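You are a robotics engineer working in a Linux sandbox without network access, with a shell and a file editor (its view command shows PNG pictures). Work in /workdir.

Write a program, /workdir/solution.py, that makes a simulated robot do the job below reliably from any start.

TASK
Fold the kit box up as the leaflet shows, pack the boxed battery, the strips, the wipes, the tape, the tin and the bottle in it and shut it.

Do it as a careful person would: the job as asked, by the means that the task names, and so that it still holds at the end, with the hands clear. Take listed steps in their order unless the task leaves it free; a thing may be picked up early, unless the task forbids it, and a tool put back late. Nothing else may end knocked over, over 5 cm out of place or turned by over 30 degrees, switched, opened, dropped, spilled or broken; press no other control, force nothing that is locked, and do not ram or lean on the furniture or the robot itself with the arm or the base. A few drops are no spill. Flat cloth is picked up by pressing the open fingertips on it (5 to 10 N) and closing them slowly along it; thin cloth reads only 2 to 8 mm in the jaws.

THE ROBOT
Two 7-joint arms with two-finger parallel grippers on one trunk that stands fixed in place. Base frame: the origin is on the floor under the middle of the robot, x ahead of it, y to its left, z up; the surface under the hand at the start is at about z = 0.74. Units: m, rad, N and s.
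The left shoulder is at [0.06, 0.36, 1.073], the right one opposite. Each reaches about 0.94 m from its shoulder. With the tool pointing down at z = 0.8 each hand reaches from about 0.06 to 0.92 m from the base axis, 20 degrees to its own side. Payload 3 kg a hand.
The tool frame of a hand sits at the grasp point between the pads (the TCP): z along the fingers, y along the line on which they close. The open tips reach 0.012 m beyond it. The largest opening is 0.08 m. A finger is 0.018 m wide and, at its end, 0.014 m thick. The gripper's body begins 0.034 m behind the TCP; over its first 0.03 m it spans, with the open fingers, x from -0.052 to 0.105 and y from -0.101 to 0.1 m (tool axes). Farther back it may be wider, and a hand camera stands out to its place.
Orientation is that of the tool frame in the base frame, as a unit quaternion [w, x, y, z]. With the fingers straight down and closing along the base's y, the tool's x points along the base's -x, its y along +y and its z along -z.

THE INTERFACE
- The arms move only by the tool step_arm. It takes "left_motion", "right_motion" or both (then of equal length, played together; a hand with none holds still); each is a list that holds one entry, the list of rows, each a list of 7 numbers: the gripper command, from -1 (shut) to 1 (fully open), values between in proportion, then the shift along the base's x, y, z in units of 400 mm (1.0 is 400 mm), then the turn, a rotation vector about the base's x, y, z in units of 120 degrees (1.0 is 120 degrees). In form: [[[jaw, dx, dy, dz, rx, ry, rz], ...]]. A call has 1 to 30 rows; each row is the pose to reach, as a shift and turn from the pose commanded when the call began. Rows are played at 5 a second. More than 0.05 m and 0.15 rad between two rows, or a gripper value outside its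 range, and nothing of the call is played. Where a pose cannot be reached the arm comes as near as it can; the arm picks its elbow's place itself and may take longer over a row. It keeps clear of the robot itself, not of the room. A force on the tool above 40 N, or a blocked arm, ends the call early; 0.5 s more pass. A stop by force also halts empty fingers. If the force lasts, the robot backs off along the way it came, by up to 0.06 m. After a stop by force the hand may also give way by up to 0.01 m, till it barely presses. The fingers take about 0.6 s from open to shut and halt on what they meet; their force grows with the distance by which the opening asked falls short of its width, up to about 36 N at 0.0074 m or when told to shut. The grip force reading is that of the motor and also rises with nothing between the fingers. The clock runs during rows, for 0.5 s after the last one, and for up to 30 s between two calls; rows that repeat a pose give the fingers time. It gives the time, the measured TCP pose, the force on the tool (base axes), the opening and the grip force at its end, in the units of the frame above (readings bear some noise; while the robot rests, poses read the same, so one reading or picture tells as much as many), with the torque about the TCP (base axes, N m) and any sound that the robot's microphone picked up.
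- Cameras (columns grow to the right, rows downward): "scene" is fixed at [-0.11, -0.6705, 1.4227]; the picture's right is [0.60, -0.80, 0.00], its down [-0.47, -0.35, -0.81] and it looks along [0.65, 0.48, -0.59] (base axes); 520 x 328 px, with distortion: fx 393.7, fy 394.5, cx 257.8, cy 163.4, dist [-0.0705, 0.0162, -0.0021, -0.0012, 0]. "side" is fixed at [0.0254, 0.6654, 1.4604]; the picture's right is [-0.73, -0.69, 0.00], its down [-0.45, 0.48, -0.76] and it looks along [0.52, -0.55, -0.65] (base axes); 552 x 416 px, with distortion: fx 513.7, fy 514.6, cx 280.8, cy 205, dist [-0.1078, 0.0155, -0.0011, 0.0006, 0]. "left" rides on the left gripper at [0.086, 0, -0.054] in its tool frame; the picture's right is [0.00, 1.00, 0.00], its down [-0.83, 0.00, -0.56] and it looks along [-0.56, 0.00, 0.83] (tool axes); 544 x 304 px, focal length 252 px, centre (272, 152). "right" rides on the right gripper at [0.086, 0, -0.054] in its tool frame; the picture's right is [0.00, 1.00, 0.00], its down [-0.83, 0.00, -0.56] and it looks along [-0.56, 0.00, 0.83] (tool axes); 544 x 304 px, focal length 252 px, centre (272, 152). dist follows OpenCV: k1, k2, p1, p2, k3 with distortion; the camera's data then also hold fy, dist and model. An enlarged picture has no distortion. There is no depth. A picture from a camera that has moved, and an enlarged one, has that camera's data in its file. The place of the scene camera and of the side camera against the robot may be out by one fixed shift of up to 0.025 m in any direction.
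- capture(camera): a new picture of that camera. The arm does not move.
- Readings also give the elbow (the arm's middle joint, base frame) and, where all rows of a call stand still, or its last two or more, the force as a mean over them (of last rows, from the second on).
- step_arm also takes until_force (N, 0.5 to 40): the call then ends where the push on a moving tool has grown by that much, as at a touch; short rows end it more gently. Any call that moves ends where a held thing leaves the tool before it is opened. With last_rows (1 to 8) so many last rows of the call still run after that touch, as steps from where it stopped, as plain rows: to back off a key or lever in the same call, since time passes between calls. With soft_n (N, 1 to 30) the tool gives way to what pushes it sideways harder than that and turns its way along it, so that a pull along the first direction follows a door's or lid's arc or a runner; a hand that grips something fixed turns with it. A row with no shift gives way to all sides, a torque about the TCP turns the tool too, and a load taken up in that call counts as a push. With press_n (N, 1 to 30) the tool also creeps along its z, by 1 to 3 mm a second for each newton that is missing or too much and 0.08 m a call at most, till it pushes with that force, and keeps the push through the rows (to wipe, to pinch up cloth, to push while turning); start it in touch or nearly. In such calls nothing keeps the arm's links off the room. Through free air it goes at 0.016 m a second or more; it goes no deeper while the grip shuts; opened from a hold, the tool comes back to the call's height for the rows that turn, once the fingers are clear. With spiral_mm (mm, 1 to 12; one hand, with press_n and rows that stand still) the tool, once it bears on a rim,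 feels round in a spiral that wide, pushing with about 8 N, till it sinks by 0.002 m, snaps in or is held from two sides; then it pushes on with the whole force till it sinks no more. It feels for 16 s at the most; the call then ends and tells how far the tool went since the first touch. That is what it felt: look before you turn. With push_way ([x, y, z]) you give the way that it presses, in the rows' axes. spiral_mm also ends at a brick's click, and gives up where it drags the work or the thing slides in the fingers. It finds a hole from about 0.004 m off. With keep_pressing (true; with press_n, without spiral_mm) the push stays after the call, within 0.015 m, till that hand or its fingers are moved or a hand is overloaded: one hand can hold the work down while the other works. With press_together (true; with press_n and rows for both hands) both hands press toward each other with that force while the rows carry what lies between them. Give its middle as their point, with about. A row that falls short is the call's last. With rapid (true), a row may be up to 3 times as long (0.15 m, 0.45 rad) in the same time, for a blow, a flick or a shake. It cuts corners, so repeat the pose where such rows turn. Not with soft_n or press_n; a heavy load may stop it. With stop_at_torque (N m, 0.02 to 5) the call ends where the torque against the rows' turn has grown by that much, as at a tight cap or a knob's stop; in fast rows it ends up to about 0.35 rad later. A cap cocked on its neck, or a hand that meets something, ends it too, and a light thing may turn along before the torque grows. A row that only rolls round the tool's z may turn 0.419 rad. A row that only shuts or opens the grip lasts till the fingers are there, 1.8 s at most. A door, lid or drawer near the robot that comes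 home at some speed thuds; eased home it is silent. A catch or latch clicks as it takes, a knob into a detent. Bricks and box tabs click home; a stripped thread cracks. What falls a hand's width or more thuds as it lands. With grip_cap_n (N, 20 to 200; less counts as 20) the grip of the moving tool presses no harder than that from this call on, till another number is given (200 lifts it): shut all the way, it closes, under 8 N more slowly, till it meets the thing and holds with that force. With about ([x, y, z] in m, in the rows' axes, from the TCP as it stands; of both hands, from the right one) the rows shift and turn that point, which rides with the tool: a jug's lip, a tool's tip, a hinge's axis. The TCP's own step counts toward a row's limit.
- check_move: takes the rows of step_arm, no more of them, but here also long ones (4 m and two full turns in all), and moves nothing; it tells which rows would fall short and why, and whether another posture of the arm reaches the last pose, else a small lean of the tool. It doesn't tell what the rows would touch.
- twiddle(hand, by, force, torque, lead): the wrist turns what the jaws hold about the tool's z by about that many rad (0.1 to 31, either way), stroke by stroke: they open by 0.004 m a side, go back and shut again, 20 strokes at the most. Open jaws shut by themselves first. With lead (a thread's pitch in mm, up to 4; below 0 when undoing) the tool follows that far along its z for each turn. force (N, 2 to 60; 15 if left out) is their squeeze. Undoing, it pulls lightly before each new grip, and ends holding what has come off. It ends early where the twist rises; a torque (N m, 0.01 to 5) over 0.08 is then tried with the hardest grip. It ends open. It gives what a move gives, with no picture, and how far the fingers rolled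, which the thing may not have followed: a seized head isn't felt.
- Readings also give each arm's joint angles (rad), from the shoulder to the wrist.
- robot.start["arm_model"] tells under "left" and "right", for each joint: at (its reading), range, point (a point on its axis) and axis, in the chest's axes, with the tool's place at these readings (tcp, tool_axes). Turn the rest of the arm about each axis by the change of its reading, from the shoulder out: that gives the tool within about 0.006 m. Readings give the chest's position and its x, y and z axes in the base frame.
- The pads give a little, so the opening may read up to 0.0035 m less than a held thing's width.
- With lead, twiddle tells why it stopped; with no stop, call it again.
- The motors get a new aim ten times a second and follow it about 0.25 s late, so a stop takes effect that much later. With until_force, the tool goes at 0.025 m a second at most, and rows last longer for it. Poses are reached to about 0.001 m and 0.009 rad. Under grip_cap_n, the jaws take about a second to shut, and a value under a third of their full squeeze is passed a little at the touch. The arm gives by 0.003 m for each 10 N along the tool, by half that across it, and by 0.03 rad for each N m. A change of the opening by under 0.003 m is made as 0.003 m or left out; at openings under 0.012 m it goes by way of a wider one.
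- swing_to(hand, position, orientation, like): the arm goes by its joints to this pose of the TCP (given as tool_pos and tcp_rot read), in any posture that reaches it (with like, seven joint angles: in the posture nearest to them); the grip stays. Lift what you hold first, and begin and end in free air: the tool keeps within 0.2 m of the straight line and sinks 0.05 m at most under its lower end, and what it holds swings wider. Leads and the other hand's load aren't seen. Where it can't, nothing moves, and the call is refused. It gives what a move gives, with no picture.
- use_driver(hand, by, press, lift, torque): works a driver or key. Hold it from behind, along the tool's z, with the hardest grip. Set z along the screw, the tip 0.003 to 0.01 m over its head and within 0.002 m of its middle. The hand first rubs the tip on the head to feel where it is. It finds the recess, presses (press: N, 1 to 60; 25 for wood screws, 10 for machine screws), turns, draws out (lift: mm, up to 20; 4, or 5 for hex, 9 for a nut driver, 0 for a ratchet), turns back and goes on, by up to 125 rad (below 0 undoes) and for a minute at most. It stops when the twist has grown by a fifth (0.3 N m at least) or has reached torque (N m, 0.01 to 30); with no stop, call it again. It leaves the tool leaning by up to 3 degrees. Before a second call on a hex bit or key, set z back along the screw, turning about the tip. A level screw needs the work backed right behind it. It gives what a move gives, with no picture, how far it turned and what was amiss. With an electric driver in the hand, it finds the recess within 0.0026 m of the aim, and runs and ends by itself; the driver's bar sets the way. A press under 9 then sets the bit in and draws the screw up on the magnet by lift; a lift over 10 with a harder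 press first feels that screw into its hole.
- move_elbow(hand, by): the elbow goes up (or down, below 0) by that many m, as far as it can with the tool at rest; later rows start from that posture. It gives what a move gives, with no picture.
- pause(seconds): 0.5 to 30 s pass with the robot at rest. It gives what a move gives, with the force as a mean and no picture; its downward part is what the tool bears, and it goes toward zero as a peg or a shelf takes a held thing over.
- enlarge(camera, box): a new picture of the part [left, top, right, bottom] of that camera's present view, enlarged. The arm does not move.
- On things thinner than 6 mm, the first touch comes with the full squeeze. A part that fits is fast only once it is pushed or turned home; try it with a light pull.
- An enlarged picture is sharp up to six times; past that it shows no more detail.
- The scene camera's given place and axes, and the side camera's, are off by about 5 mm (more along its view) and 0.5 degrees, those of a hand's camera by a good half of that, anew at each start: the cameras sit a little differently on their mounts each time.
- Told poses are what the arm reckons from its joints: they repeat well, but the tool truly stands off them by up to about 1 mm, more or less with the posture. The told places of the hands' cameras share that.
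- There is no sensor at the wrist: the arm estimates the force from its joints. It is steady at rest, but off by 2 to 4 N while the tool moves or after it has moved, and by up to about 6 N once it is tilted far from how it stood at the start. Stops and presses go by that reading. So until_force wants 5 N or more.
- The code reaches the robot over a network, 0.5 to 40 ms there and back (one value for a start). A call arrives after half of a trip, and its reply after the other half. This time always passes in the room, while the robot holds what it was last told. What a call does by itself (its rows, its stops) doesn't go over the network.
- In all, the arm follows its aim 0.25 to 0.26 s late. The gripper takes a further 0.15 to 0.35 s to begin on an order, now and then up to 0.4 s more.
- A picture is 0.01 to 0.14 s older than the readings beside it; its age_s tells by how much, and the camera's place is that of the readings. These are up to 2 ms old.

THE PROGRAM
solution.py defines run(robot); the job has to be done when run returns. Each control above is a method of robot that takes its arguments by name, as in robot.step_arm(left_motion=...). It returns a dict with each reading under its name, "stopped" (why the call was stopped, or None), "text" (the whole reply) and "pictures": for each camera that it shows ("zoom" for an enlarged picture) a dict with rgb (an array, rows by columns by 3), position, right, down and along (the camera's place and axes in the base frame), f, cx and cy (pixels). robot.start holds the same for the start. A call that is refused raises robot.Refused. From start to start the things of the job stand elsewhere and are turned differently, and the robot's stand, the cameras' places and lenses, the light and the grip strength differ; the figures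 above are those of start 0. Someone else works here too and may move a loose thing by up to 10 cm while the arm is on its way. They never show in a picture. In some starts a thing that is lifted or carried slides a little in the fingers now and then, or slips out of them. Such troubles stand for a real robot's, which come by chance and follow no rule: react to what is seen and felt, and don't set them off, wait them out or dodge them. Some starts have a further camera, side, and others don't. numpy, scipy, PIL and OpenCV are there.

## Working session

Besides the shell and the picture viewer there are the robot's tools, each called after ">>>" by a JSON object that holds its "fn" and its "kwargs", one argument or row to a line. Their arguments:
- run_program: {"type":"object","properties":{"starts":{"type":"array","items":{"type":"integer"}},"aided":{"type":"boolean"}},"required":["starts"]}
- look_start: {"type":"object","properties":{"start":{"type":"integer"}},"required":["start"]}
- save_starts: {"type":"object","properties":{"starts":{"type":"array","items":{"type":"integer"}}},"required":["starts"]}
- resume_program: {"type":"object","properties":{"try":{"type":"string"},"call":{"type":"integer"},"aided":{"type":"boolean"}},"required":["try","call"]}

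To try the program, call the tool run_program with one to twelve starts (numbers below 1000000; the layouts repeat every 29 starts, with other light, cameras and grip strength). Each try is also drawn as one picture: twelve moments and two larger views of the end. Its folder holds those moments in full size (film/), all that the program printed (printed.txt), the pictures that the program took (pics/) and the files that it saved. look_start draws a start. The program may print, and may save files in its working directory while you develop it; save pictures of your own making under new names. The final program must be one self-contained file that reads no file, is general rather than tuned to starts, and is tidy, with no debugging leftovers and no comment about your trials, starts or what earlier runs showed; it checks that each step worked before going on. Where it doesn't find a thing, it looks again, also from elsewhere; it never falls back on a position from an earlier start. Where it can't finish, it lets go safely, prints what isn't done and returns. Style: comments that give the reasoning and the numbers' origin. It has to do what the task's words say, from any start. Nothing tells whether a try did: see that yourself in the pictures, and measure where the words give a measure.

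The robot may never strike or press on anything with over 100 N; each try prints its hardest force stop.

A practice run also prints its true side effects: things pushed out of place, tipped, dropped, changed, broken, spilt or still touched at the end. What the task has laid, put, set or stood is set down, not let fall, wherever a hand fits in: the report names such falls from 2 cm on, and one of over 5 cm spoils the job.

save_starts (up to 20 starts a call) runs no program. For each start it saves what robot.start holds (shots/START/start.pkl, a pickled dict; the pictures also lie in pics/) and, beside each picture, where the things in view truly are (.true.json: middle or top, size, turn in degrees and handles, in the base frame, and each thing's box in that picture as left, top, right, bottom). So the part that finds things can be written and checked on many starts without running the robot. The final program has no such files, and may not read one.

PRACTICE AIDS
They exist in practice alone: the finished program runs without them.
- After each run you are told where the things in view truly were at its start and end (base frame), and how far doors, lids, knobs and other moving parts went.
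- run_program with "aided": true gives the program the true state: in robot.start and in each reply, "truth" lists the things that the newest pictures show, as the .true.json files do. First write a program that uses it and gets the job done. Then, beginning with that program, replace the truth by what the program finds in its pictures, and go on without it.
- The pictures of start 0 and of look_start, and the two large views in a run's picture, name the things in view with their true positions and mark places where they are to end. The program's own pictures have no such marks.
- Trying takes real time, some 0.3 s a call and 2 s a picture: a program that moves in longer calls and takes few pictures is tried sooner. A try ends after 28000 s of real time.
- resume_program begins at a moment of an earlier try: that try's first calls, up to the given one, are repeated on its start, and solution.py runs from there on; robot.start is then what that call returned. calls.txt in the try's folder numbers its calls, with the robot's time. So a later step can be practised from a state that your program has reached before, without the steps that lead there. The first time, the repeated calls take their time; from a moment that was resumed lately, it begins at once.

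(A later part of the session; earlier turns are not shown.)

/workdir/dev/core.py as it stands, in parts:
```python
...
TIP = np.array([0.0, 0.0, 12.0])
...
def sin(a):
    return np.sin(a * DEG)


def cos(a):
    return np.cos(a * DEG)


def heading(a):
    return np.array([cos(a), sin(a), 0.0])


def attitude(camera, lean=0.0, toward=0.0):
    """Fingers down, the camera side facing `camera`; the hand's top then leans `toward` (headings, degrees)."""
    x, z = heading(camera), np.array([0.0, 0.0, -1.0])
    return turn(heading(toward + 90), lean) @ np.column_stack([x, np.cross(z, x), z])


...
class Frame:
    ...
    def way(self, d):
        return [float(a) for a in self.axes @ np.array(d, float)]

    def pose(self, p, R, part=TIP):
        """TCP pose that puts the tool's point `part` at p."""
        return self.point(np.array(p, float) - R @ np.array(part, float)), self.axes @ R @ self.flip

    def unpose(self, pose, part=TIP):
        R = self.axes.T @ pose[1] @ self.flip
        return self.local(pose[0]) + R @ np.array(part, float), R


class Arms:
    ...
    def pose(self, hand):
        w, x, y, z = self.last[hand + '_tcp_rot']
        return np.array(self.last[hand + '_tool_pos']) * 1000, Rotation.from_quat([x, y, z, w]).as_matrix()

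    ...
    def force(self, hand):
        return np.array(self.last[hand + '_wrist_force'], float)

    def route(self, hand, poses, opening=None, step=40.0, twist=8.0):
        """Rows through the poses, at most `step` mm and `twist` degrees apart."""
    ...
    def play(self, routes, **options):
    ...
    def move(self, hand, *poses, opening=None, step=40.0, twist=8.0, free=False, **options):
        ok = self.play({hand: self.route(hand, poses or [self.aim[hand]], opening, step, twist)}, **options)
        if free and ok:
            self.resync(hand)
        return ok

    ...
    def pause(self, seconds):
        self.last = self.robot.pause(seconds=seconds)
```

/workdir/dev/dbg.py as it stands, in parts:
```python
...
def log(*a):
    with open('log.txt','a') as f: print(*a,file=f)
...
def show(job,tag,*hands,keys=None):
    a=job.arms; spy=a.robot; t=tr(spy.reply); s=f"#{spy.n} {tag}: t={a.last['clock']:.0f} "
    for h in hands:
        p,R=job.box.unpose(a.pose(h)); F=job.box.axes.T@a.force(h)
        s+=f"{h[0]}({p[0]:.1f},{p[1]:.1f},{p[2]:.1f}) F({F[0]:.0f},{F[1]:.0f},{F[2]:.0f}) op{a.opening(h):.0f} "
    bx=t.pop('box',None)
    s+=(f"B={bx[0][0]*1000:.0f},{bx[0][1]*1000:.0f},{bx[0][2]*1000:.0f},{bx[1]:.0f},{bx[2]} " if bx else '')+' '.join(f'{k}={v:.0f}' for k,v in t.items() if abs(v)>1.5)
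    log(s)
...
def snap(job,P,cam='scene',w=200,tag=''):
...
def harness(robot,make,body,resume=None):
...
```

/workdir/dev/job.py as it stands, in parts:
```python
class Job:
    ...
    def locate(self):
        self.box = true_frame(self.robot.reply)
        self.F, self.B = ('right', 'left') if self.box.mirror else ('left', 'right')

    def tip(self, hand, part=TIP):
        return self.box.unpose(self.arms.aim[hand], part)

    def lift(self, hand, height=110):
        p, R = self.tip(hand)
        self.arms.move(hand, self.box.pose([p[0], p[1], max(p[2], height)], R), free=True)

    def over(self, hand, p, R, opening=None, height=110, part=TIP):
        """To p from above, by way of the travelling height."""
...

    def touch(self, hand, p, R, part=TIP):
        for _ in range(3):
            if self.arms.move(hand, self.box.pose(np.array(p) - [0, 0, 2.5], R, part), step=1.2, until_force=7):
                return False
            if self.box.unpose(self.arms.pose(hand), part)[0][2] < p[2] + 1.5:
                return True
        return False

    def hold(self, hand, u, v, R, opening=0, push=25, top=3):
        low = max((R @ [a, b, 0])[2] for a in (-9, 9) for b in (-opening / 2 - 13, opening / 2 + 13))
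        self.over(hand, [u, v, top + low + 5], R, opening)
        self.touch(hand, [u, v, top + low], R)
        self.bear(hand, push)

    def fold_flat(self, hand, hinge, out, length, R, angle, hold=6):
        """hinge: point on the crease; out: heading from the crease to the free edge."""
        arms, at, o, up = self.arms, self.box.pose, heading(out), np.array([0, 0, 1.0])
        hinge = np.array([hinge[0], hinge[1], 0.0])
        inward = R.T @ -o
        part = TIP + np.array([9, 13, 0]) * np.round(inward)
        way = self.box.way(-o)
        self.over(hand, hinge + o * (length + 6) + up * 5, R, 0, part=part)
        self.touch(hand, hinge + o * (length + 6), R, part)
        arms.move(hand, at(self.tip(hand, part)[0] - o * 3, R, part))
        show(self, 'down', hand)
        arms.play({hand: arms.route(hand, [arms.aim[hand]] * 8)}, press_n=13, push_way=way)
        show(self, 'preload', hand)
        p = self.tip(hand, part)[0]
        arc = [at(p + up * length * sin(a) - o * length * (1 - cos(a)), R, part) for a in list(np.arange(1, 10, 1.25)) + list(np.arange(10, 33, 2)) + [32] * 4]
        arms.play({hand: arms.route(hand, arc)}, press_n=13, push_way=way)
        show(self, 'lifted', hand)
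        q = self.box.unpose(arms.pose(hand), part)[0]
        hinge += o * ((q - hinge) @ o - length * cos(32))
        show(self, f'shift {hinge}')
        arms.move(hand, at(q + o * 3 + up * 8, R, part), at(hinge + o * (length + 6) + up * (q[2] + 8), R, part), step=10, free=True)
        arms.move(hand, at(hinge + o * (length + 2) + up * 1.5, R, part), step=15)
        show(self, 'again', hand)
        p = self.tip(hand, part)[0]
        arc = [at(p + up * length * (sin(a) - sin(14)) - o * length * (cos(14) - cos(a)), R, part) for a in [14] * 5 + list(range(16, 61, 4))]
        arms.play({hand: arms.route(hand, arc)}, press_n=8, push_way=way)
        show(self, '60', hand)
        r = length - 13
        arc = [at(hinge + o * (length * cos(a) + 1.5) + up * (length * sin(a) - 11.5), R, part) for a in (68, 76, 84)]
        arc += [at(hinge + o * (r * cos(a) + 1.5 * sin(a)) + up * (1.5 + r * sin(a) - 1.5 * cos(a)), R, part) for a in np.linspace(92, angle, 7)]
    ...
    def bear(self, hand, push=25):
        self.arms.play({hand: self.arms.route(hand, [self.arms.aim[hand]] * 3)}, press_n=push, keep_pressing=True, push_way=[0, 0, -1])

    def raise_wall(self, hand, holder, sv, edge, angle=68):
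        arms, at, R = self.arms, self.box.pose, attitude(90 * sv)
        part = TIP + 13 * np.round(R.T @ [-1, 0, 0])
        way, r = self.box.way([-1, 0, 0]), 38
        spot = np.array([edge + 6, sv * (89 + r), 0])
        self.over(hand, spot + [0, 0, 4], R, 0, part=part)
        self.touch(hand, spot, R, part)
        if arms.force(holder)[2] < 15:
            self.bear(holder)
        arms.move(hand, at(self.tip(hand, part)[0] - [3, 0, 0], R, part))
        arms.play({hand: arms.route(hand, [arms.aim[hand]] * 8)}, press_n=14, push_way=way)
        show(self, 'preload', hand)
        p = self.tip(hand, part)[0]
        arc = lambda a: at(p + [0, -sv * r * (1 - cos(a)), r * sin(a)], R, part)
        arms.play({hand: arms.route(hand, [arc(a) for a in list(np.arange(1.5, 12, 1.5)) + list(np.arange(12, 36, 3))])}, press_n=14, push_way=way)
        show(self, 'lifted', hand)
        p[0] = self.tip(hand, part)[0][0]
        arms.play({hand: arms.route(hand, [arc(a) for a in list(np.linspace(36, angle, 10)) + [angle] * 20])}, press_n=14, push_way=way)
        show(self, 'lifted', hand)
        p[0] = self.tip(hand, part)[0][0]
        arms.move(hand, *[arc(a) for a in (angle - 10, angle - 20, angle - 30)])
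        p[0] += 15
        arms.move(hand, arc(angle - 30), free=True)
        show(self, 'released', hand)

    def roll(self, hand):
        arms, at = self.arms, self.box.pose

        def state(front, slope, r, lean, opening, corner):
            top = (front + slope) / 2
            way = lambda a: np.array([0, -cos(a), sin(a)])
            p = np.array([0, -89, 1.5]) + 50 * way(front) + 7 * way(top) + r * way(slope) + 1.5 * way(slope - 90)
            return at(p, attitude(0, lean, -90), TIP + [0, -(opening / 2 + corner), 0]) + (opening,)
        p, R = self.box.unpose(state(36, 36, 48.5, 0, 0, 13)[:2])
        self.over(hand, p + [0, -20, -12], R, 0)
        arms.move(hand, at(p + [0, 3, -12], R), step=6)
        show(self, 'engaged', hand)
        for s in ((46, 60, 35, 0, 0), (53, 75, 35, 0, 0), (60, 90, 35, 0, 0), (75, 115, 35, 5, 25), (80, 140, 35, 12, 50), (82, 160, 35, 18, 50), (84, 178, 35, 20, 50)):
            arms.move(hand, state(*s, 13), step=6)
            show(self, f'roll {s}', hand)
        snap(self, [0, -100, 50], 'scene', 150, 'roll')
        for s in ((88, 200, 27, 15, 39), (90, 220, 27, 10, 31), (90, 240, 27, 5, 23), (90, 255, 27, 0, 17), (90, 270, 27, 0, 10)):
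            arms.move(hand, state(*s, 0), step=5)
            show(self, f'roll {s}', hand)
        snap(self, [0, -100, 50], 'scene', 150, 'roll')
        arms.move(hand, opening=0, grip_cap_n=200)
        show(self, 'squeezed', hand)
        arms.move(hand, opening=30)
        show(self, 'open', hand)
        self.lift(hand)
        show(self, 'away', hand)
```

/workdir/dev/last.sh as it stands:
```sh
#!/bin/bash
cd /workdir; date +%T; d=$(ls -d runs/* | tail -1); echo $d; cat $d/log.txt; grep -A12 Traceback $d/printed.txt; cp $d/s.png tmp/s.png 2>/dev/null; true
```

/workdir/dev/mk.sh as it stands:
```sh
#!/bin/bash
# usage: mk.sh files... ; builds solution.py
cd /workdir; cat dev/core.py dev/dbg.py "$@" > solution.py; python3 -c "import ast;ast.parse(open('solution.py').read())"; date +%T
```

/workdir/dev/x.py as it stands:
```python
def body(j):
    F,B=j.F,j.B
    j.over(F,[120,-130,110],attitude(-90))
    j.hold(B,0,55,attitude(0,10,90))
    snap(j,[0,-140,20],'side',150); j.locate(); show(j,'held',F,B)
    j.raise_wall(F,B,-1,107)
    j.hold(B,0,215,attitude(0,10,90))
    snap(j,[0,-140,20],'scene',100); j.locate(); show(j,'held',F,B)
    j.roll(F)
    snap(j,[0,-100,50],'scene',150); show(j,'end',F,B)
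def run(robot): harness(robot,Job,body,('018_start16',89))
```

```bash
cd /workdir; dev/last.sh
```

```text
19:49:45
runs/022_start16
#96 held: t=198 l(120.2,-129.5,110.6) F(0,0,2) op0 r(-0.4,54.9,3.5) F(6,5,23) op0 B=583,17,741,180,0 LBe=87 RBe=87 RFe=87 Ls=80 Rs=81 LFe=87
   #101 STOP stopped in row 3 (left hand): the force on the tool passed its limit at 40 N (the readings are from after the stop); the commanded pose is now the measured one
#101 preload: t=203 l(124.1,-128.1,2.5) F(5,-3,-2) op1 B=586,17,741,179,0 RFe=87 LBe=87 RBe=87 Ls=80 Rs=81
   #102 STOP stopped in row 1 (left hand): the force on the tool passed its limit at 40 N (the readings are from after the stop); the commanded pose is now the measured one
#102 lifted: t=204 l(121.8,-127.0,0.5) F(0,-1,3) op0 B=586,17,741,179,0 RFe=87 RBe=87 LBe=87 Rs=80 Ls=80
#103 lifted: t=210 l(42.3,-103.9,37.2) F(1,-1,0) op0 B=586,17,741,179,0 RFe=87 RBe=87 LBe=87 Rs=80 Ls=80
#105 released: t=212 l(56.5,-120.1,25.7) F(-2,-0,-0) op0 B=586,17,741,179,0 RFe=87 RBe=87 LBe=87 Rs=80 Ls=80
#110 held: t=219 l(61.7,-119.0,26.0) F(-0,1,0) op0 r(-0.7,215.4,3.4) F(9,3,25) op0 B=586,17,741,179,0 RFe=87
#113 engaged: t=224 l(1.1,-185.0,49.7) F(0,0,1) op0 B=586,17,741,179,0 RFe=87
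#114 roll (46, 60, 35, 0, 0): t=226 l(1.1,-158.9,72.7) F(-1,-1,-1) op0 B=586,17,741,179,0 RFe=87 LFe=87
#115 roll (53, 75, 35, 0, 0): t=228 l(0.8,-145.1,81.3) F(-1,-1,-0) op0 B=586,17,741,179,0 RFe=87 LFe=87
#116 roll (60, 90, 35, 0, 0): t=229 l(1.2,-130.4,86.5) F(-0,-2,1) op0 B=586,17,741,179,0 RFe=87 LFe=87
#117 roll (75, 115, 35, 5, 25): t=230 l(0.6,-113.0,86.8) F(0,-0,-0) op25 B=586,17,741,179,0 RFe=87 LFe=87
#118 roll (80, 140, 35, 12, 50): t=231 l(0.6,-106.4,73.8) F(-1,0,1) op50 B=586,17,741,179,0 RFe=87 LFe=87
#119 roll (82, 160, 35, 18, 50): t=232 l(0.7,-96.3,58.9) F(-0,-2,0) op50 B=586,17,741,179,0 RFe=87 LFe=87
#120 roll (84, 178, 35, 20, 50): t=233 l(1.0,-90.4,46.5) F(-0,-2,1) op50 B=586,17,741,179,0 RFe=87 LFe=87
#122 roll (88, 200, 27, 15, 39): t=234 l(1.0,-78.1,42.6) F(-1,-1,1) op39 B=586,17,741,179,0 RFe=87 LFe=87
#123 roll (90, 220, 27, 10, 31): t=235 l(0.7,-76.8,35.4) F(-1,-0,-0) op31 B=586,17,741,179,0 RFe=87 LFe=87
#124 roll (90, 240, 27, 5, 23): t=236 l(0.9,-79.1,29.5) F(-1,0,1) op24 B=586,17,741,179,0 RFe=87 LFe=87
#125 roll (90, 255, 27, 0, 17): t=238 l(1.0,-81.2,26.2) F(1,-0,0) op17 B=586,17,741,179,0 RFe=87 LFe=87
#126 roll (90, 270, 27, 0, 10): t=240 l(1.0,-84.9,23.4) F(1,-1,-1) op10 B=586,17,741,179,0 RFe=86 LFe=87
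#128 squeezed: t=240 l(1.5,-85.0,23.9) F(1,-1,-0) op0 B=586,17,741,179,0 RFe=86 LFe=87
#129 open: t=242 l(1.0,-84.5,23.8) F(0,-1,1) op30 B=586,17,741,179,0 RFe=86 LFe=87
#130 away: t=243 l(1.0,-85.6,109.2) F(0,0,-0) op30 B=586,17,742,179,0 RFe=86 LFe=87
#131 end: t=243 l(1.0,-85.6,109.2) F(0,0,-0) op30 r(-1.6,215.1,3.4) F(6,3,24) op0 B=586,17,742,179,0 RFe=86 LFe=87
```

```bash
cd /workdir
python3 - <<'E'
s=open('dev/job.py').read()
a=s.index('    def touch('); b=s.index('    def hold(')
s=s[:a]+'''    def touch(self, hand, p, R, part=TIP):
        for _ in range(3):
            through = self.arms.move(hand, self.box.pose(np.array(p) - [0, 0, 3], R, part), step=1.5, until_force=7)
            height = self.box.unpose(self.arms.pose(hand), part)[0][2]
            if through or height < p[2] + 1.5:
                break
        self.arms.aim[hand] = self.box.pose([p[0], p[1], height], R, part)
        return height

    def grab_edge(self, hand, holder, edge, out, R, push=13):
        """Sets the side of the shut fingers against the card's edge."""
        arms, at, o = self.arms, self.box.pose, heading(out)
        part = TIP + np.array([9, 13, 0]) * np.round(R.T @ -o)
        edge, up = np.array([edge[0], edge[1], 0.0]), np.array([0, 0, 1.0])
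        self.over(hand, edge - o * 9 + up * 7, R, 0, part=part)
        top = self.touch(hand, edge - o * 9 + up * 3, R, part)
        log('top', top)
        arms.move(hand, at(edge - o * 9 + up * (top + 3), R, part), at(edge + o * 5 + up * (top + 3), R, part), step=8)
        arms.move(hand, *[at(edge + o * 5 + up * (top - d), R, part) for d in (0, 1, 1.6, 2.2)])
        show(self, 'down', hand)
        if arms.force(holder)[2] < 15:
            self.bear(holder)
        arms.move(hand, at(edge - o * 0.5 + up * (top - 2.2), R, part), step=2)
        show(self, 'met', hand)
        arms.play({hand: arms.route(hand, [arms.aim[hand]] * 7)}, press_n=push, push_way=self.box.way(-o))
        show(self, 'preload', hand)
        return part

'''+s[b:]
a=s.index("        inward = R.T @ -o"); b=s.index("        p = self.tip(hand, part)[0]\n        arc = [at(p + up * length * sin(a) - o")
s=s[:a]+'''        way = self.box.way(-o)
        part = self.grab_edge(hand, holder, hinge + o * length, out, R)
'''+s[b:]
s=s.replace("def fold_flat(self, hand, hinge","def fold_flat(self, hand, holder, hinge")
a=s.index("        part = TIP + 13 * np.round(R.T @ [-1, 0, 0])"); b=s.index("        p = self.tip(hand, part)[0]\n        arc = lambda")
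s=s[:a]+'''        way, r = self.box.way([-1, 0, 0]), 38
        part = self.grab_edge(hand, holder, [edge, sv * (89 + r)], 0, R, 14)
'''+s[b:]
s=s.replace("at(hinge + o * (length + 2) + up * 1.5, R, part)","at(hinge + o * (length + 2) + up * 2.2, R, part)")
open('dev/job.py','w').write(s)
E
dev/mk.sh dev/job.py dev/x.py
```

```text
19:50:43
```

>>> {"fn": "resume_program", "kwargs": {
  "try": "runs/018_start16",
  "call": 89,
  "aided": true
}}

```text
start 16: the program ran to its end; ended at 249 s after 44 calls; force stops 0; side effects: kitbox lid is still touched; picture: runs/023_start16/film.png
truly, at the start (base frame, m): kit box middle [0.593, 0.012, 0.741], turned 180.0 degrees; boxed battery middle [0.48, 0.324, 0.748], turned 20.0 degrees; kit box inside top [0.593, 0.011, 0.743], turned 180.0 degrees; strips middle [0.586, -0.398, 0.748], turned 163.0 degrees; wipes middle [0.604, 0.345, 0.749], turned -67.0 degrees; tape middle [0.477, -0.376, 0.75], turned -120.0 degrees; tin middle [0.77, 0.323, 0.749], turned 167.0 degrees; bottle middle [0.746, -0.332, 0.749], turned 89.0 degrees; kit box lid flap middle [0.591, -0.315, 0.741], turned to 0.0 degrees (shut 90.0, open 0.0); kit box lid middle [0.592, -0.211, 0.741], turned to 0.0 degrees (shut 90.0, open 0.0); kit box left lid wing middle [0.713, -0.215, 0.741], turned to 0.0 degrees (shut 90.0, open 0.0); kit box right lid wing middle [0.47, -0.213, 0.741], turned to 0.0 degrees (shut 90.0, open 0.0); kit box back wall middle [0.592, -0.102, 0.741], turned to -0.0 degrees (shut 90.0, open 0.0); kit box inner wall middle [0.594, 0.183, 0.741], turned to -0.0 degrees (shut 90.0, open 0.0); kit box left back ear middle [0.724, -0.102, 0.741], turned to 0.0 degrees (shut 90.0, open 0.0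); kit box right back ear middle [0.461, -0.101, 0.741], turned to 0.0 degrees (shut 90.0, open 0.0)
truly, at the end (base frame, m): kit box middle [0.591, 0.016, 0.741], turned 177.0 degrees; boxed battery middle [0.48, 0.324, 0.748], turned 20.0 degrees; kit box inside top [0.591, 0.014, 0.743], turned 177.0 degrees; wipes middle [0.604, 0.345, 0.749], turned -67.0 degrees; tape middle [0.477, -0.376, 0.75], turned -120.0 degrees; tin middle [0.77, 0.323, 0.749], turned 167.0 degrees; bottle middle [0.746, -0.332, 0.749], turned 89.0 degrees; kit box lid middle [0.579, -0.207, 0.741], turned to 0.0 degrees (shut 90.0, open 0.0); kit box back wall middle [0.585, -0.098, 0.741], turned to -0.0 degrees (shut 90.0, open 0.0); kit box lid flap middle [0.574, -0.312, 0.741], turned to 0.1 degrees (shut 90.0, open 0.0); kit box front wall middle [0.597, 0.129, 0.748], turned to 14.4 degrees (shut 90.0, open 0.0); kit box left lid wing middle [0.7, -0.217, 0.741], turned to 0.1 degrees (shut 90.0, open 0.0); kit box wall top middle [0.599, 0.156, 0.755], turned to -0.0 degrees (shut 90.0, open 0.0); kit box left front ear middle [0.678, 0.099, 0.771], turned to 86.7 degrees (shut 90.0, open 0.0); kit box right front ear middle [0.514, 0.107, 0.771], turned to 86.5 degrees (shut 90.0, open 0.0); kit box right lid wing middle [0.458, -0.204, 0.742], turned to 0.2 degrees (shut 90.0, open 0.0)
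truly, parts that move: kit box lid flap turns from 90 (shut) to 0 (open) degrees: 0 at the start, 0 to 0.1 on the way, 0.1 at the end; kit box lid turns from 90 (shut) to 0 (open) degrees: 0 at the start, -0.1 to 0 on the way, 0 at the end; kit box left lid wing turns from 90 (shut) to 0 (open) degrees: 0 at the start, 0 to 0.1 on the way, 0.1 at the end; kit box right lid wing turns from 90 (shut) to 0 (open) degrees: 0 at the start, 0 to 0.2 on the way, 0.2 at the end; kit box back wall turns from 90 (shut) to 0 (open) degrees: -0 at the start, -0 to 2.5 on the way, -0 at the end; kit box inner wall turns from 90 (shut) to 0 (open) degrees: -0 at the start, -0 to 0.3 on the way, 0.2 at the end; kit box left back ear turns from 90 (shut) to 0 (open) degrees: 0 at the start, 0 to 87.1 on the way, 87 at the end; kit box right back ear turns from 90 (shut) to 0 (open) degrees: 0 at the start, 0 to 87 on the way, 87 at the end
```

```bash
cd /workdir; dev/last.sh
```

```text
19:53:13
runs/023_start16
#96 held: t=197 l(120.3,-129.5,110.6) F(0,0,2) op0 r(-0.3,54.8,3.4) F(8,5,24) op0 B=583,17,741,180,0 LBe=87 RBe=87 RFe=87 Ls=80 Rs=81 LFe=87
   #99 STOP touch
top 3.3000219754972715
#101 down: t=204 l(125.1,-126.9,1.5) F(-1,-0,1) op0 B=583,17,741,180,0 RFe=87 LBe=87 RBe=87 Ls=80 Rs=81
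#102 met: t=205 l(120.7,-126.8,0.9) F(2,-1,3) op0 B=583,17,741,180,0 RFe=87 LBe=87 RBe=87 Ls=80 Rs=81
#103 preload: t=207 l(116.8,-127.7,0.7) F(12,-4,5) op0 B=585,17,741,179,0 RFe=87 LBe=87 RBe=87 Ls=80 Rs=81
#104 lifted: t=210 l(108.6,-125.5,17.4) F(11,-13,-4) op0 B=590,16,745,178,2 RFe=87 back=2 LBe=87 RBe=87 front=11 Rs=81 Ls=80
#105 lifted: t=217 l(28.2,-103.4,36.1) F(1,-1,-0) op0 B=593,16,741,177,0 RFe=86 front=14 RBe=87 LBe=87 Rs=81 Ls=80
#107 released: t=219 l(43.5,-118.9,23.8) F(-2,0,-1) op0 B=593,16,741,177,0 RFe=86 front=14 RBe=87 LBe=87 Rs=81 Ls=80
   #110 STOP touch
#112 held: t=225 l(57.9,-116.9,23.8) F(-1,-0,1) op0 r(-4.1,214.0,3.2) F(8,2,25) op0 B=591,16,741,177,0 RFe=86 front=14
#115 engaged: t=231 l(0.6,-184.6,50.3) F(-1,-1,1) op0 B=591,16,741,177,0 front=14 RFe=86
#116 roll (46, 60, 35, 0, 0): t=233 l(-0.5,-158.8,71.6) F(1,-1,1) op0 B=591,16,742,177,0 front=14 LFe=87 RFe=86
#117 roll (53, 75, 35, 0, 0): t=235 l(0.2,-145.9,80.8) F(1,-0,-1) op0 B=591,16,741,177,0 front=14 RFe=86 LFe=87
#118 roll (60, 90, 35, 0, 0): t=236 l(-0.7,-130.4,85.9) F(-1,-1,0) op0 B=591,16,742,177,0 front=14 LFe=87 RFe=86
#119 roll (75, 115, 35, 5, 25): t=237 l(-0.1,-113.3,86.4) F(-0,-2,-1) op25 B=591,16,742,177,0 front=14 RFe=86 LFe=87
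#120 roll (80, 140, 35, 12, 50): t=238 l(-0.2,-107.0,72.4) F(-1,-2,1) op50 B=591,16,741,177,0 front=14 LFe=87 RFe=86
#121 roll (82, 160, 35, 18, 50): t=239 l(-0.4,-96.5,58.9) F(-0,-1,1) op50 B=591,16,741,177,0 front=14 LFe=87 RFe=86
#122 roll (84, 178, 35, 20, 50): t=240 l(0.1,-90.2,45.8) F(-1,-1,2) op50 B=591,16,742,177,0 front=14 RFe=86 LFe=87
#124 roll (88, 200, 27, 15, 39): t=242 l(-0.2,-78.4,42.2) F(0,-1,-0) op39 B=591,16,742,177,0 front=14 RFe=86 LFe=87
#125 roll (90, 220, 27, 10, 31): t=243 l(-0.9,-76.6,35.7) F(1,-1,1) op31 B=591,16,742,177,0 front=14 LFe=87 RFe=86
#126 roll (90, 240, 27, 5, 23): t=244 l(-0.6,-79.3,29.5) F(1,-2,0) op23 B=591,16,741,177,0 front=14 LFe=87 RFe=86
#127 roll (90, 255, 27, 0, 17): t=245 l(-0.0,-82.4,26.4) F(-1,1,-0) op16 B=591,16,741,177,0 front=14 RFe=86 LFe=87
#128 roll (90, 270, 27, 0, 10): t=246 l(-0.2,-85.6,24.3) F(0,0,-0) op12 B=591,16,741,177,0 front=14 RFe=86 LFe=87
#130 squeezed: t=247 l(0.2,-85.7,24.7) F(-1,1,-0) op0 B=591,16,742,177,0 front=14 RFe=86 LFe=87
#131 open: t=248 l(-0.3,-85.3,24.4) F(-1,-0,0) op30 B=591,16,742,177,0 front=14 RFe=86 LFe=87
#132 away: t=249 l(-0.3,-85.6,110.0) F(0,0,-1) op30 B=591,16,741,177,0 front=14 LFe=87 RFe=86
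#133 end: t=249 l(-0.3,-85.6,110.0) F(0,0,-1) op30 r(-4.6,213.9,3.2) F(6,2,25) op0 B=591,16,741,177,0 front=14 LFe=87 RFe=86
```

```bash
cd /workdir
python3 - <<'E'
s=open('dev/job.py').read()
a=s.index('    def raise_wall'); b=s.index('        def state(')
s=s[:a]+'''    def raise_front(self, hand, holder):
        arms, at, R = self.arms, self.box.pose, attitude(0)
        way = self.box.way([0, 1, 0])
        part = self.grab_edge(hand, holder, [0, -194.5], -90, R, 11)
        p = self.tip(hand, part)[0]
        arc = lambda h: at(p + [0, h * h / 190, h], R, part)
        arms.play({hand: arms.route(hand, [arc(h) for h in [1, 2, 3, 4, 6, 8] + list(range(10, 62, 3)) + [61] * 14])}, press_n=11, push_way=way)
        show(self, 'lifted', hand)
        q = self.box.unpose(arms.pose(hand), part)[0]
        p[1] = q[1] - 61 * 61 / 190
        arms.move(hand, *[arc(h) for h in (55, 48, 41, 34, 27)], at([0, -200, 24], R, part))
        show(self, 'eased', hand)
        arms.move(hand, at([0, -204, 24], R, part), at([0, -204, 4], R, part), step=10, free=True)
        show(self, 'again', hand)

    def roll(self, hand):
        arms, at, R = self.arms, self.box.pose, attitude(0)
        part = TIP + [0, -13, 0]
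        way = self.box.way([0, 1, 0])
        arms.move(hand, at([0, -194, 6], R, part), step=4)
        arms.play({hand: arms.route(hand, [arms.aim[hand]] * 5)}, press_n=7, push_way=way)
        show(self, 'engaged', hand)
        p = self.tip(hand, part)[0]
        arms.play({hand: arms.route(hand, [at(p + [0, h * h / 130 + h * 0.3, h], R, part) for h in range(3, 53, 3)])}, press_n=7, push_way=way)
        show(self, 'up', hand)

'''+s[b:]
a=s.index("        p, R = self.box.unpose(state(36"); b=s.index("(60, 90, 35, 0, 0),")
s=s[:a]+"        for s in ((45, 75, 35, 0, 0), "+s[b:]
open('dev/job.py','w').write(s)
E
cat > dev/x.py <<'E'
def body(j):
    F,B=j.F,j.B
    j.over(F,[0,-200,110],attitude(0))
    j.hold(B,0,20,attitude(0,10,90))
    snap(j,[0,-140,20],'side',150); j.locate(); show(j,'held',F,B)
    j.raise_front(F,B)
    j.hold(B,0,215,attitude(0,10,90))
    snap(j,[0,-140,20],'scene',100); j.locate(); show(j,'held',F,B)
    j.roll(F)
    snap(j,[0,-100,50],'scene',150); show(j,'end',F,B)
def run(robot): harness(robot,Job,body,('018_start16',89))
E
dev/mk.sh dev/job.py dev/x.py
```

```text
19:53:44
```

>>> {"fn": "resume_program", "kwargs": {
  "try": "runs/018_start16",
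  "call": 89,
  "aided": true
}}

```text
start 16: the program ran to its end; ended at 247 s after 43 calls; force stops 1, the hardest at 40 N; side effects: kitbox lid is still touched; picture: runs/024_start16/film.png
truly, at the start (base frame, m): kit box middle [0.593, 0.012, 0.741], turned 180.0 degrees; boxed battery middle [0.48, 0.324, 0.748], turned 20.0 degrees; kit box inside top [0.593, 0.011, 0.743], turned 180.0 degrees; strips middle [0.586, -0.398, 0.748], turned 163.0 degrees; wipes middle [0.604, 0.345, 0.749], turned -67.0 degrees; tape middle [0.477, -0.376, 0.75], turned -120.0 degrees; tin middle [0.77, 0.323, 0.749], turned 167.0 degrees; bottle middle [0.746, -0.332, 0.749], turned 89.0 degrees; kit box lid flap middle [0.591, -0.315, 0.741], turned to 0.0 degrees (shut 90.0, open 0.0); kit box lid middle [0.592, -0.211, 0.741], turned to 0.0 degrees (shut 90.0, open 0.0); kit box left lid wing middle [0.713, -0.215, 0.741], turned to 0.0 degrees (shut 90.0, open 0.0); kit box right lid wing middle [0.47, -0.213, 0.741], turned to 0.0 degrees (shut 90.0, open 0.0); kit box back wall middle [0.592, -0.102, 0.741], turned to -0.0 degrees (shut 90.0, open 0.0); kit box inner wall middle [0.594, 0.183, 0.741], turned to -0.0 degrees (shut 90.0, open 0.0); kit box left back ear middle [0.724, -0.102, 0.741], turned to 0.0 degrees (shut 90.0, open 0.0); kit box right back ear middle [0.461, -0.101, 0.741], turned to 0.0 degrees (shut 90.0, open 0.0)
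truly, at the end (base frame, m): kit box middle [0.584, 0.022, 0.742], turned -180.0 degrees; boxed battery middle [0.48, 0.324, 0.748], turned 20.0 degrees; kit box inside top [0.584, 0.02, 0.743], turned -180.0 degrees; wipes middle [0.604, 0.345, 0.749], turned -67.0 degrees; tape middle [0.477, -0.376, 0.75], turned -120.0 degrees; tin middle [0.77, 0.323, 0.749], turned 167.0 degrees; bottle middle [0.746, -0.332, 0.749], turned 89.0 degrees; kit box lid middle [0.584, -0.202, 0.741], turned to 0.0 degrees (shut 90.0, open 0.0); kit box inner wall middle [0.584, 0.12, 0.801], turned to 42.6 degrees (shut 90.0, open 0.0); kit box wall top middle [0.584, 0.141, 0.784], turned to 52.4 degrees (shut 90.0, open 0.0); kit box front wall middle [0.584, 0.126, 0.761], turned to 51.2 degrees (shut 90.0, open 0.0); kit box lid flap middle [0.584, -0.306, 0.742], turned to 0.1 degrees (shut 90.0, open 0.0); kit box back wall middle [0.584, -0.093, 0.742], turned to -0.0 degrees (shut 90.0, open 0.0); kit box right front ear middle [0.502, 0.109, 0.771], turned to 86.7 degrees (shut 90.0, open 0.0); kit box left front ear middle [0.666, 0.109, 0.771], turned to 86.9 degrees (shut 90.0, open 0.0); kit box right lid wing middle [0.463, -0.205, 0.742], turned to 0.2 degrees (shut 90.0, open 0.0)
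truly, parts that move: kit box lid flap turns from 90 (shut) to 0 (open) degrees: 0 at the start, 0 to 0.1 on the way, 0.1 at the end; kit box lid turns from 90 (shut) to 0 (open) degrees: 0 at the start, 0 to 0 on the way, 0 at the end; kit box left lid wing turns from 90 (shut) to 0 (open) degrees: 0 at the start, 0 to 0.1 on the way, 0.1 at the end; kit box right lid wing turns from 90 (shut) to 0 (open) degrees: 0 at the start, 0 to 0.2 on the way, 0.2 at the end; kit box back wall turns from 90 (shut) to 0 (open) degrees: -0 at the start, -0 to 0.7 on the way, -0 at the end; kit box inner wall turns from 90 (shut) to 0 (open) degrees: -0 at the start, -0 to 73.3 on the way, 42.6 at the end; kit box left back ear turns from 90 (shut) to 0 (open) degrees: 0 at the start, 0 to 87.1 on the way, 87.1 at the end; kit box right back ear turns from 90 (shut) to 0 (open) degrees: 0 at the start, 0 to 87 on the way, 87 at the end
```

```bash
cd /workdir; dev/last.sh
```

```text
19:56:02
runs/024_start16
#96 held: t=196 l(0.5,-199.6,110.7) F(-1,0,0) op0 r(0.5,20.1,3.4) F(8,6,25) op0 B=583,17,741,180,0 RBe=87 LBe=87 Rs=81 Ls=80 LFe=87
   #99 STOP touch
top 3.526021921934232
#101 down: t=202 l(0.9,-212.5,0.4) F(0,1,0) op0 B=583,17,741,180,0 LBe=87 RBe=87 Ls=80 Rs=81 LFe=87
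#102 met: t=203 l(0.2,-207.3,0.9) F(-1,-3,-0) op0 B=583,17,741,180,0 LBe=87 RBe=87 Ls=80 Rs=81 LFe=87
#103 preload: t=205 l(-0.0,-206.7,0.9) F(-0,-11,1) op0 B=583,17,741,180,0 LBe=87 RBe=87 Ls=80 Rs=81 LFe=87
#105 lifted: t=214 l(-0.2,-181.1,63.5) F(2,-9,5) op0 B=583,17,741,180,0 inner=14 top=18 front=23 LBe=87 RBe=87 Ls=80 Rs=81 RFe=87
#106 eased: t=216 l(0.1,-210.9,23.3) F(-1,1,0) op0 B=583,17,741,180,0 top=6 front=9 LBe=87 RBe=87 Ls=80 Rs=81 LFe=87
#107 again: t=217 l(0.5,-215.1,3.4) F(-1,-1,1) op0 B=583,17,741,180,0 top=6 front=9 LBe=87 RBe=87 Ls=80 Rs=81 LFe=87
   #110 STOP touch
#112 held: t=223 l(0.3,-215.4,3.3) F(-0,-1,0) op0 r(0.5,215.1,3.3) F(9,1,25) op0 B=583,17,741,180,0 top=6 front=9 RFe=87
#114 engaged: t=226 l(-0.2,-206.4,6.2) F(-0,-8,2) op0 B=583,17,741,180,0 top=6 front=9 RFe=87
#115 up: t=230 l(-0.1,-179.3,57.4) F(-0,-5,-1) op0 B=583,17,743,180,1 inner=9 top=15 front=29 RFe=87
#116 roll (45, 75, 35, 0, 0): t=231 l(-0.2,-152.0,76.8) F(-1,-5,0) op0 B=583,17,741,-180,0 inner=10 top=16 front=48 RFe=87 LFe=87
#117 roll (60, 90, 35, 0, 0): t=233 l(-0.3,-130.5,86.8) F(-2,-2,1) op0 B=583,17,742,-180,0 inner=9 top=14 front=63 RFe=87 LFe=87
#118 roll (75, 115, 35, 5, 25): t=234 l(-0.0,-113.5,86.7) F(-2,-4,1) op25 B=583,17,742,-180,0 inner=6 top=11 front=85 RFe=88 LFe=88
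#119 roll (80, 140, 35, 12, 50): t=235 l(-0.2,-106.5,76.0) F(2,-3,7) op50 B=583,17,741,-180,0 inner=11 top=18 front=93 LFe=106 RFe=108
#120 roll (82, 160, 35, 18, 50): t=236 l(-0.6,-95.0,62.0) F(-1,-1,8) op50 B=583,17,741,-180,0 top=40 inner=13 front=93 LFe=104 RFe=107
#121 roll (84, 178, 35, 20, 50): t=237 l(-0.6,-90.1,52.9) F(4,-3,16) op50 B=583,17,741,-180,0 top=54 inner=14 front=92 LFe=105 RFe=105
#123 roll (88, 200, 27, 15, 39): t=238 l(-1.5,-83.8,53.0) F(6,-19,22) op40 B=583,17,741,-180,0 top=58 inner=21 front=92 LFe=106 RFe=106
   #124 STOP stopped in row 2 (left hand): the force on the tool passed its limit at 40 N (the readings are from after the stop); the commanded pose is now the measured one
#124 roll (90, 220, 27, 10, 31): t=239 l(-3.2,-79.6,53.6) F(1,-4,5) op39 B=583,17,741,-180,0 top=56 inner=30 front=92 LFe=104 RFe=104
   #125 STOP stopped in row 5 (left hand): the held thing left the tool; the commanded pose is now the measured one
#125 roll (90, 240, 27, 5, 23): t=242 l(-1.9,-81.4,32.8) F(2,2,1) op24 B=584,19,741,-180,0 top=93 inner=50 front=88 LFe=90 RFe=90
#126 roll (90, 255, 27, 0, 17): t=243 l(-2.4,-84.4,30.4) F(-1,-3,10) op18 B=584,19,741,180,0 top=96 inner=62 front=89 LFe=90 RFe=90
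#127 roll (90, 270, 27, 0, 10): t=243 l(-2.4,-84.3,30.3) F(1,1,14) op17 B=584,19,741,180,0 top=96 inner=62 front=89 LFe=90 RFe=90
#129 squeezed: t=244 l(-2.5,-84.5,30.5) F(1,-0,13) op16 B=584,19,741,180,0 top=88 inner=73 front=90 LFe=91 RFe=91
#130 open: t=246 l(-3.1,-84.6,33.2) F(-0,1,2) op30 B=585,18,742,180,0 top=77 inner=68 front=88 LFe=89 RFe=89
#131 away: t=247 l(-0.1,-85.9,108.8) F(0,-1,-1) op30 B=584,22,742,-180,0 inner=43 top=52 front=51 RFe=87 LFe=87
#132 end: t=247 l(-0.1,-85.9,108.8) F(0,-1,-1) op30 r(-0.9,215.7,5.0) F(-2,-0,0) op0 B=584,22,742,-180,0 inner=43 top=52 front=51 RFe=87 LFe=87
```

```bash
cd /workdir
python3 - <<'E'
s=open('dev/job.py').read()
a=s.index('    def roll(')
s=s[:a]+'''    def roll(self, hand):
        arms, at, R = self.arms, self.box.pose, attitude(0)
        part = TIP + [0, -13, 0]
        way = self.box.way([0, 1, 0])
        arms.move(hand, at([0, -200, 13], R, part), at([0, -194, 13], R, part), step=4)
        arms.play({hand: arms.route(hand, [arms.aim[hand]] * 5)}, press_n=7, push_way=way)
        show(self, 'engaged', hand)
        p = self.tip(hand, part)[0]
        arms.play({hand: arms.route(hand, [at(p + [0, h * h / 130 + h * 0.3, h], R, part) for h in range(3, 53, 3)])}, press_n=7, push_way=way)
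        show(self, 'up', hand)

        def state(front, slope, r, lean, opening, corner):
            top = front + 0.62 * (slope - front)
            way = lambda a: np.array([0, -cos(a), sin(a)])
            p = np.array([0, -89, 1.5]) + 50 * way(front) + 7 * way(top) + r * way(slope) + 1.5 * way(slope - 90)
            return at(p, attitude(0, lean, -90), TIP + [0, -(opening / 2 + corner), 0]) + (opening,)
        for s in ((47, 72, 38, 0, 0), (60, 88, 38, 0, 0), (72, 108, 38, 10, 25), (76, 128, 38, 22, 50), (78, 146, 38, 33, 50)):
            arms.move(hand, state(*s, 13), step=6, twist=5)
            show(self, f'roll {s}', hand)
        for s in ((80, 160, 25, 35, 46), (86, 172, 25, 35, 40), (87, 190, 25, 26, 37), (87, 208, 25, 16, 33), (88, 225, 25, 8, 27)):
            arms.move(hand, state(*s, 0), step=4, twist=4)
            show(self, f'roll {s}', hand)
        snap(self, [0, -100, 50], 'scene', 150, 'roll')
        arms.move(hand, at([0, -76, 24], R) + (30,), step=4)
        show(self, 'slid', hand)
        arms.move(hand, at([0, -74, 13], R) + (34,), step=4)
        show(self, 'slid', hand)
        arms.move(hand, at([0, -78, 14], R) + (25,), step=4)
        show(self, 'closing', hand)
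        arms.move(hand, at([0, -81.5, 15], R) + (18,), step=4)
        show(self, 'closing', hand)
        arms.move(hand, at([0, -84.5, 15], R) + (0,), step=4, grip_cap_n=200)
        show(self, 'squeezed', hand)
        arms.pause(4)
        show(self, 'squeezed', hand)
        log(arms.last['text'])
        arms.move(hand, at([0, -84.5, 15], attitude(0, 8, -90)), twist=2)
        show(self, 'tilted', hand)
        arms.move(hand, at([0, -85.5, 14], R), twist=2)
        show(self, 'back', hand)
        arms.move(hand, opening=30)
        show(self, 'open', hand)
        self.lift(hand)
        show(self, 'away', hand)
'''
open('dev/job.py','w').write(s)
E
dev/mk.sh dev/job.py dev/x.py
```

```text
19:57:52
```

>>> {"fn": "resume_program", "kwargs": {
  "try": "runs/018_start16",
  "call": 89,
  "aided": true
}}

```text
start 16: the program ran to its end; ended at 261 s after 48 calls; force stops 8, the hardest at 53 N; side effects: kitbox lid is still touched; picture: runs/025_start16/film.png
truly, at the start (base frame, m): kit box middle [0.593, 0.012, 0.741], turned 180.0 degrees; boxed battery middle [0.48, 0.324, 0.748], turned 20.0 degrees; kit box inside top [0.593, 0.011, 0.743], turned 180.0 degrees; strips middle [0.586, -0.398, 0.748], turned 163.0 degrees; wipes middle [0.604, 0.345, 0.749], turned -67.0 degrees; tape middle [0.477, -0.376, 0.75], turned -120.0 degrees; tin middle [0.77, 0.323, 0.749], turned 167.0 degrees; bottle middle [0.746, -0.332, 0.749], turned 89.0 degrees; kit box lid flap middle [0.591, -0.315, 0.741], turned to 0.0 degrees (shut 90.0, open 0.0); kit box lid middle [0.592, -0.211, 0.741], turned to 0.0 degrees (shut 90.0, open 0.0); kit box left lid wing middle [0.713, -0.215, 0.741], turned to 0.0 degrees (shut 90.0,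 open 0.0); kit box right lid wing middle [0.47, -0.213, 0.741], turned to 0.0 degrees (shut 90.0, open 0.0); kit box back wall middle [0.592, -0.102, 0.741], turned to -0.0 degrees (shut 90.0, open 0.0); kit box inner wall middle [0.594, 0.183, 0.741], turned to -0.0 degrees (shut 90.0, open 0.0); kit box left back ear middle [0.724, -0.102, 0.741], turned to 0.0 degrees (shut 90.0, open 0.0); kit box right back ear middle [0.461, -0.101, 0.741], turned to 0.0 degrees (shut 90.0, open 0.0)
truly, at the end (base frame, m): kit box middle [0.588, 0.015, 0.741], turned 180.0 degrees; boxed battery middle [0.48, 0.324, 0.748], turned 20.0 degrees; kit box inside top [0.588, 0.013, 0.743], turned 180.0 degrees; wipes middle [0.604, 0.345, 0.749], turned -67.0 degrees; tape middle [0.477, -0.376, 0.75], turned -120.0 degrees; tin middle [0.77, 0.323, 0.749], turned 167.0 degrees; bottle middle [0.746, -0.332, 0.749], turned 89.0 degrees; kit box lid middle [0.586, -0.208, 0.741], turned to 0.0 degrees (shut 90.0, open 0.0); kit box inner wall middle [0.589, 0.12, 0.813], turned to 1.4 degrees (shut 90.0, open 0.0); kit box wall top middle [0.589, 0.13, 0.787], turned to 53.7 degrees (shut 90.0, open 0.0); kit box front wall middle [0.589, 0.118, 0.763], turned to 57.2 degrees (shut 90.0, open 0.0); kit box back wall middle [0.587, -0.099, 0.741], turned to -0.0 degrees (shut 90.0, open 0.0); kit box lid flap middle [0.585, -0.313, 0.742], turned to 0.4 degrees (shut 90.0, open 0.0); kit box left front ear middle [0.671, 0.102, 0.771], turned to 87.0 degrees (shut 90.0, open 0.0); kit box right lid wing middle [0.465, -0.21, 0.742], turned to 0.2 degrees (shut 90.0, open 0.0); kit box right front ear middle [0.507, 0.103, 0.771], turned to 86.7 degrees (shut 90.0, open 0.0)
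truly, parts that move: kit box lid flap turns from 90 (shut) to 0 (open) degrees: 0 at the start, 0 to 0.4 on the way, 0.4 at the end; kit box lid turns from 90 (shut) to 0 (open) degrees: 0 at the start, 0 to 0.3 on the way, 0 at the end; kit box left lid wing turns from 90 (shut) to 0 (open) degrees: 0 at the start, 0 to 0.2 on the way, 0.2 at the end; kit box right lid wing turns from 90 (shut) to 0 (open) degrees: 0 at the start, 0 to 0.2 on the way, 0.2 at the end; kit box back wall turns from 90 (shut) to 0 (open) degrees: -0 at the start, -0.4 to 0.6 on the way, -0 at the end; kit box inner wall turns from 90 (shut) to 0 (open) degrees: -0 at the start, -0 to 13.6 on the way, 1.4 at the end; kit box left back ear turns from 90 (shut) to 0 (open) degrees: 0 at the start, 0 to 87.1 on the way, 87.1 at the end; kit box right back ear turns from 90 (shut) to 0 (open) degrees: 0 at the start, 0 to 87 on the way, 87 at the end
```

```bash
cd /workdir; dev/last.sh | tail -n +12 | sed 's/B=58[0-9],1[0-9],74[12],-*180,0//'
```

```text
   #110 STOP touch
#112 held: t=223 l(0.1,-216.3,3.3) F(-0,-0,-0) op0 r(-0.2,215.6,3.4) F(8,2,23) op0  front=9 RFe=87
#114 engaged: t=226 l(0.9,-204.3,12.3) F(1,-6,1) op0  front=9 RFe=87
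#115 up: t=230 l(1.1,-181.1,63.1) F(0,-5,-2) op0 B=583,17,743,180,1 inner=8 top=10 front=31 RFe=87
#116 roll (47, 72, 38, 0, 0): t=231 l(0.6,-154.2,81.1) F(1,-6,4) op0  inner=14 top=15 front=46 RFe=87
#117 roll (60, 88, 38, 0, 0): t=233 l(0.3,-131.8,89.7) F(-0,-5,0) op0  inner=10 top=11 front=64 RFe=87 LFe=87
#118 roll (72, 108, 38, 10, 25): t=234 l(1.1,-119.1,87.8) F(0,-4,0) op25  inner=6 top=7 front=83 RFe=88 LFe=88
#119 roll (76, 128, 38, 22, 50): t=235 l(0.0,-111.7,74.4) F(0,-2,5) op50  inner=8 top=10 front=92 RFe=104 LFe=103
#120 roll (78, 146, 38, 33, 50): t=236 l(-0.0,-96.9,60.7) F(-0,-2,8) op50  top=23 inner=13 front=93 RFe=111 LFe=109
#121 roll (80, 160, 25, 35, 46): t=237 l(-0.2,-89.3,54.3) F(1,-4,7) op46  top=34 inner=13 front=94 LFe=113 RFe=118
#122 roll (86, 172, 25, 35, 40): t=239 l(-0.2,-78.9,52.0) F(-1,-5,7) op39  top=40 inner=9 front=100 LFe=132 RFe=144
#123 roll (87, 190, 25, 26, 37): t=240 l(-0.0,-76.0,49.8) F(3,-5,15) op37  top=53 inner=10 front=102 LFe=138 RFe=145
#124 roll (87, 208, 25, 16, 33): t=241 l(-0.5,-75.4,51.7) F(6,-3,29) op34  top=58 inner=8 front=102 LFe=142 RFe=142
   #125 STOP stopped in row 2 (left hand): the force on the tool passed its limit at 46 N (the readings are from after the stop); the commanded pose is now the measured one
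#125 roll (88, 225, 25, 8, 27): t=242 l(-2.2,-73.8,56.2) F(0,-1,8) op27  top=56 inner=9 front=100 LFe=134 RFe=136
   #127 STOP stopped in row 5 (left hand): the force on the tool passed its limit at 50 N (the readings are from after the stop); the commanded pose is now the measured one
#127 slid: t=244 l(-3.5,-73.2,58.7) F(2,-4,7) op30  top=56 inner=9 front=100 LFe=133 RFe=135
   #128 STOP stopped in row 6 (left hand): the force on the tool passed its limit at 47 N (the readings are from after the stop); the commanded pose is now the measured one
#128 slid: t=245 l(-4.7,-73.7,59.2) F(-0,-2,6) op34  top=56 inner=9 front=100 LFe=133 RFe=135
   #129 STOP stopped in row 7 (left hand): the force on the tool passed its limit at 46 N (the readings are from after the stop); the commanded pose is now the measured one
#129 closing: t=247 l(-6.1,-68.6,59.0) F(0,-2,8) op25  top=58 inner=10 front=99 LFe=134 RFe=137
   #130 STOP stopped in row 7 (left hand): the force on the tool passed its limit at 45 N (the readings are from after the stop); the commanded pose is now the measured one
#130 closing: t=249 l(-7.0,-66.9,58.9) F(1,-2,7) op18  top=62 inner=10 front=97 LFe=131 RFe=131
   #131 STOP stopped in row 8 (left hand): the force on the tool passed its limit at 42 N (the readings are from after the stop); the commanded pose is now the measured one
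#131 squeezed: t=251 l(-7.6,-68.5,54.2) F(-0,-0,7) op0  inner=8 top=93 front=77 LFe=101 RFe=100
#132 squeezed: t=256 l(-7.8,-68.8,53.9) F(-0,-0,7) op0  inner=8 top=93 front=77 LFe=101 RFe=99
clock: 255.6
left_tool_pos: [0.5905, 0.0863, 0.8059]
left_tcp_rot: [0.011, 0.005, 1.0, -0.021]
left_wrist_force: [0.4, 0.5, 6.7]
left_mean force: [0.22, 0.42, 6.85]
left_ft_torque: [0.18, 0.18, -0.08]
left_opening: 0.0003
left_finger_force: 1.0
left_joint angles: [0.543, 0.553, -0.065, 2.058, 0.129, 0.496, 0.365]
left_elbow: [0.2649, 0.2431, 1.299]
right_tool_pos: [0.5852, -0.1996, 0.7569]
right_tcp_rot: [0.001, 0.001, 0.996, 0.084]
right_wrist_force: [0.8, -0.4, 1.3]
right_mean force: [0.72, -0.42, 1.3]
right_ft_torque: [-0.11, 0.17, 0.04]
right_opening: 0.0
right_finger_force: 3.6
right_joint angles: [0.204, 0.585, 0.087, 2.196, 0.349, 0.333, -0.051]
right_elbow: [0.2961, -0.3028, 1.2908]
chest position: [-0.0003, 0.0003, 1.0731]
chest axes: [[1.0, 0.0, 0.0002], [0.0, 1.0, 0.0], [-0.0002, 0.0, 1.0]]
stops so far: 6, the hardest at 50 N
   #133 STOP stopped in row 3 (left hand): the force on the tool passed its limit at 46 N (the readings are from after the stop); the commanded pose is now the measured one
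#133 tilted: t=257 l(-8.2,-69.8,54.9) F(1,0,7) op0  inner=6 top=94 front=76 LFe=96 RFe=95
   #134 STOP stopped in row 4 (left hand): the force on the tool passed its limit at 53 N (the readings are from after the stop); the commanded pose is now the measured one
#134 back: t=258 l(-9.6,-69.7,54.0) F(-2,1,6) op0 B=588,15,742,179,0 inner=7 top=94 front=76 LFe=94 RFe=93
#135 open: t=260 l(-9.1,-69.5,55.4) F(0,-0,3) op30  inner=6 top=88 front=82 LFe=96 RFe=94
#136 away: t=261 l(-8.3,-70.8,107.6) F(0,-0,0) op30  top=54 front=57 LFe=87 RFe=87
#137 end: t=261 l(-8.3,-70.8,107.6) F(0,-0,0) op30 r(-2.4,214.4,5.0) F(-2,-1,1) op0  top=54 front=57 LFe=87 RFe=87
```

```bash
cd /workdir
python3 - <<'E'
s=open('dev/job.py').read()
s=s.replace("((47, 72, 38, 0, 0), (60, 88, 38, 0, 0), (72, 108, 38, 10, 25), (76, 128, 38, 22, 50), (78, 146, 38, 33, 50))",
"((48, 70, 38, 0, 0), (65, 85, 38, 0, 0), (82, 97, 38, 0, 0), (90, 110, 38, 5, 25), (91, 125, 38, 10, 50), (90, 138, 38, 15, 50), (86, 152, 38, 18, 50), (84, 162, 38, 18, 50))")
s=s.replace("((80, 160, 25, 35, 46), (86, 172, 25, 35, 40), (87, 190, 25, 26, 37), (87, 208, 25, 16, 33), (88, 225, 25, 8, 27))",
"((84, 175, 25, 18, 50), (85, 190, 25, 15, 42), (86, 208, 25, 10, 33), (87, 225, 25, 5, 26))")
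s=s.replace("        log(arms.last['text'])\n","")
s=s.replace("""            arms.move(hand, state(*s, 0), step=4, twist=4)
""","""            assert arms.move(hand, state(*s, 0), step=4, twist=4)
""")
open('dev/job.py','w').write(s)
E
dev/mk.sh dev/job.py dev/x.py
```

```text
20:01:34
```

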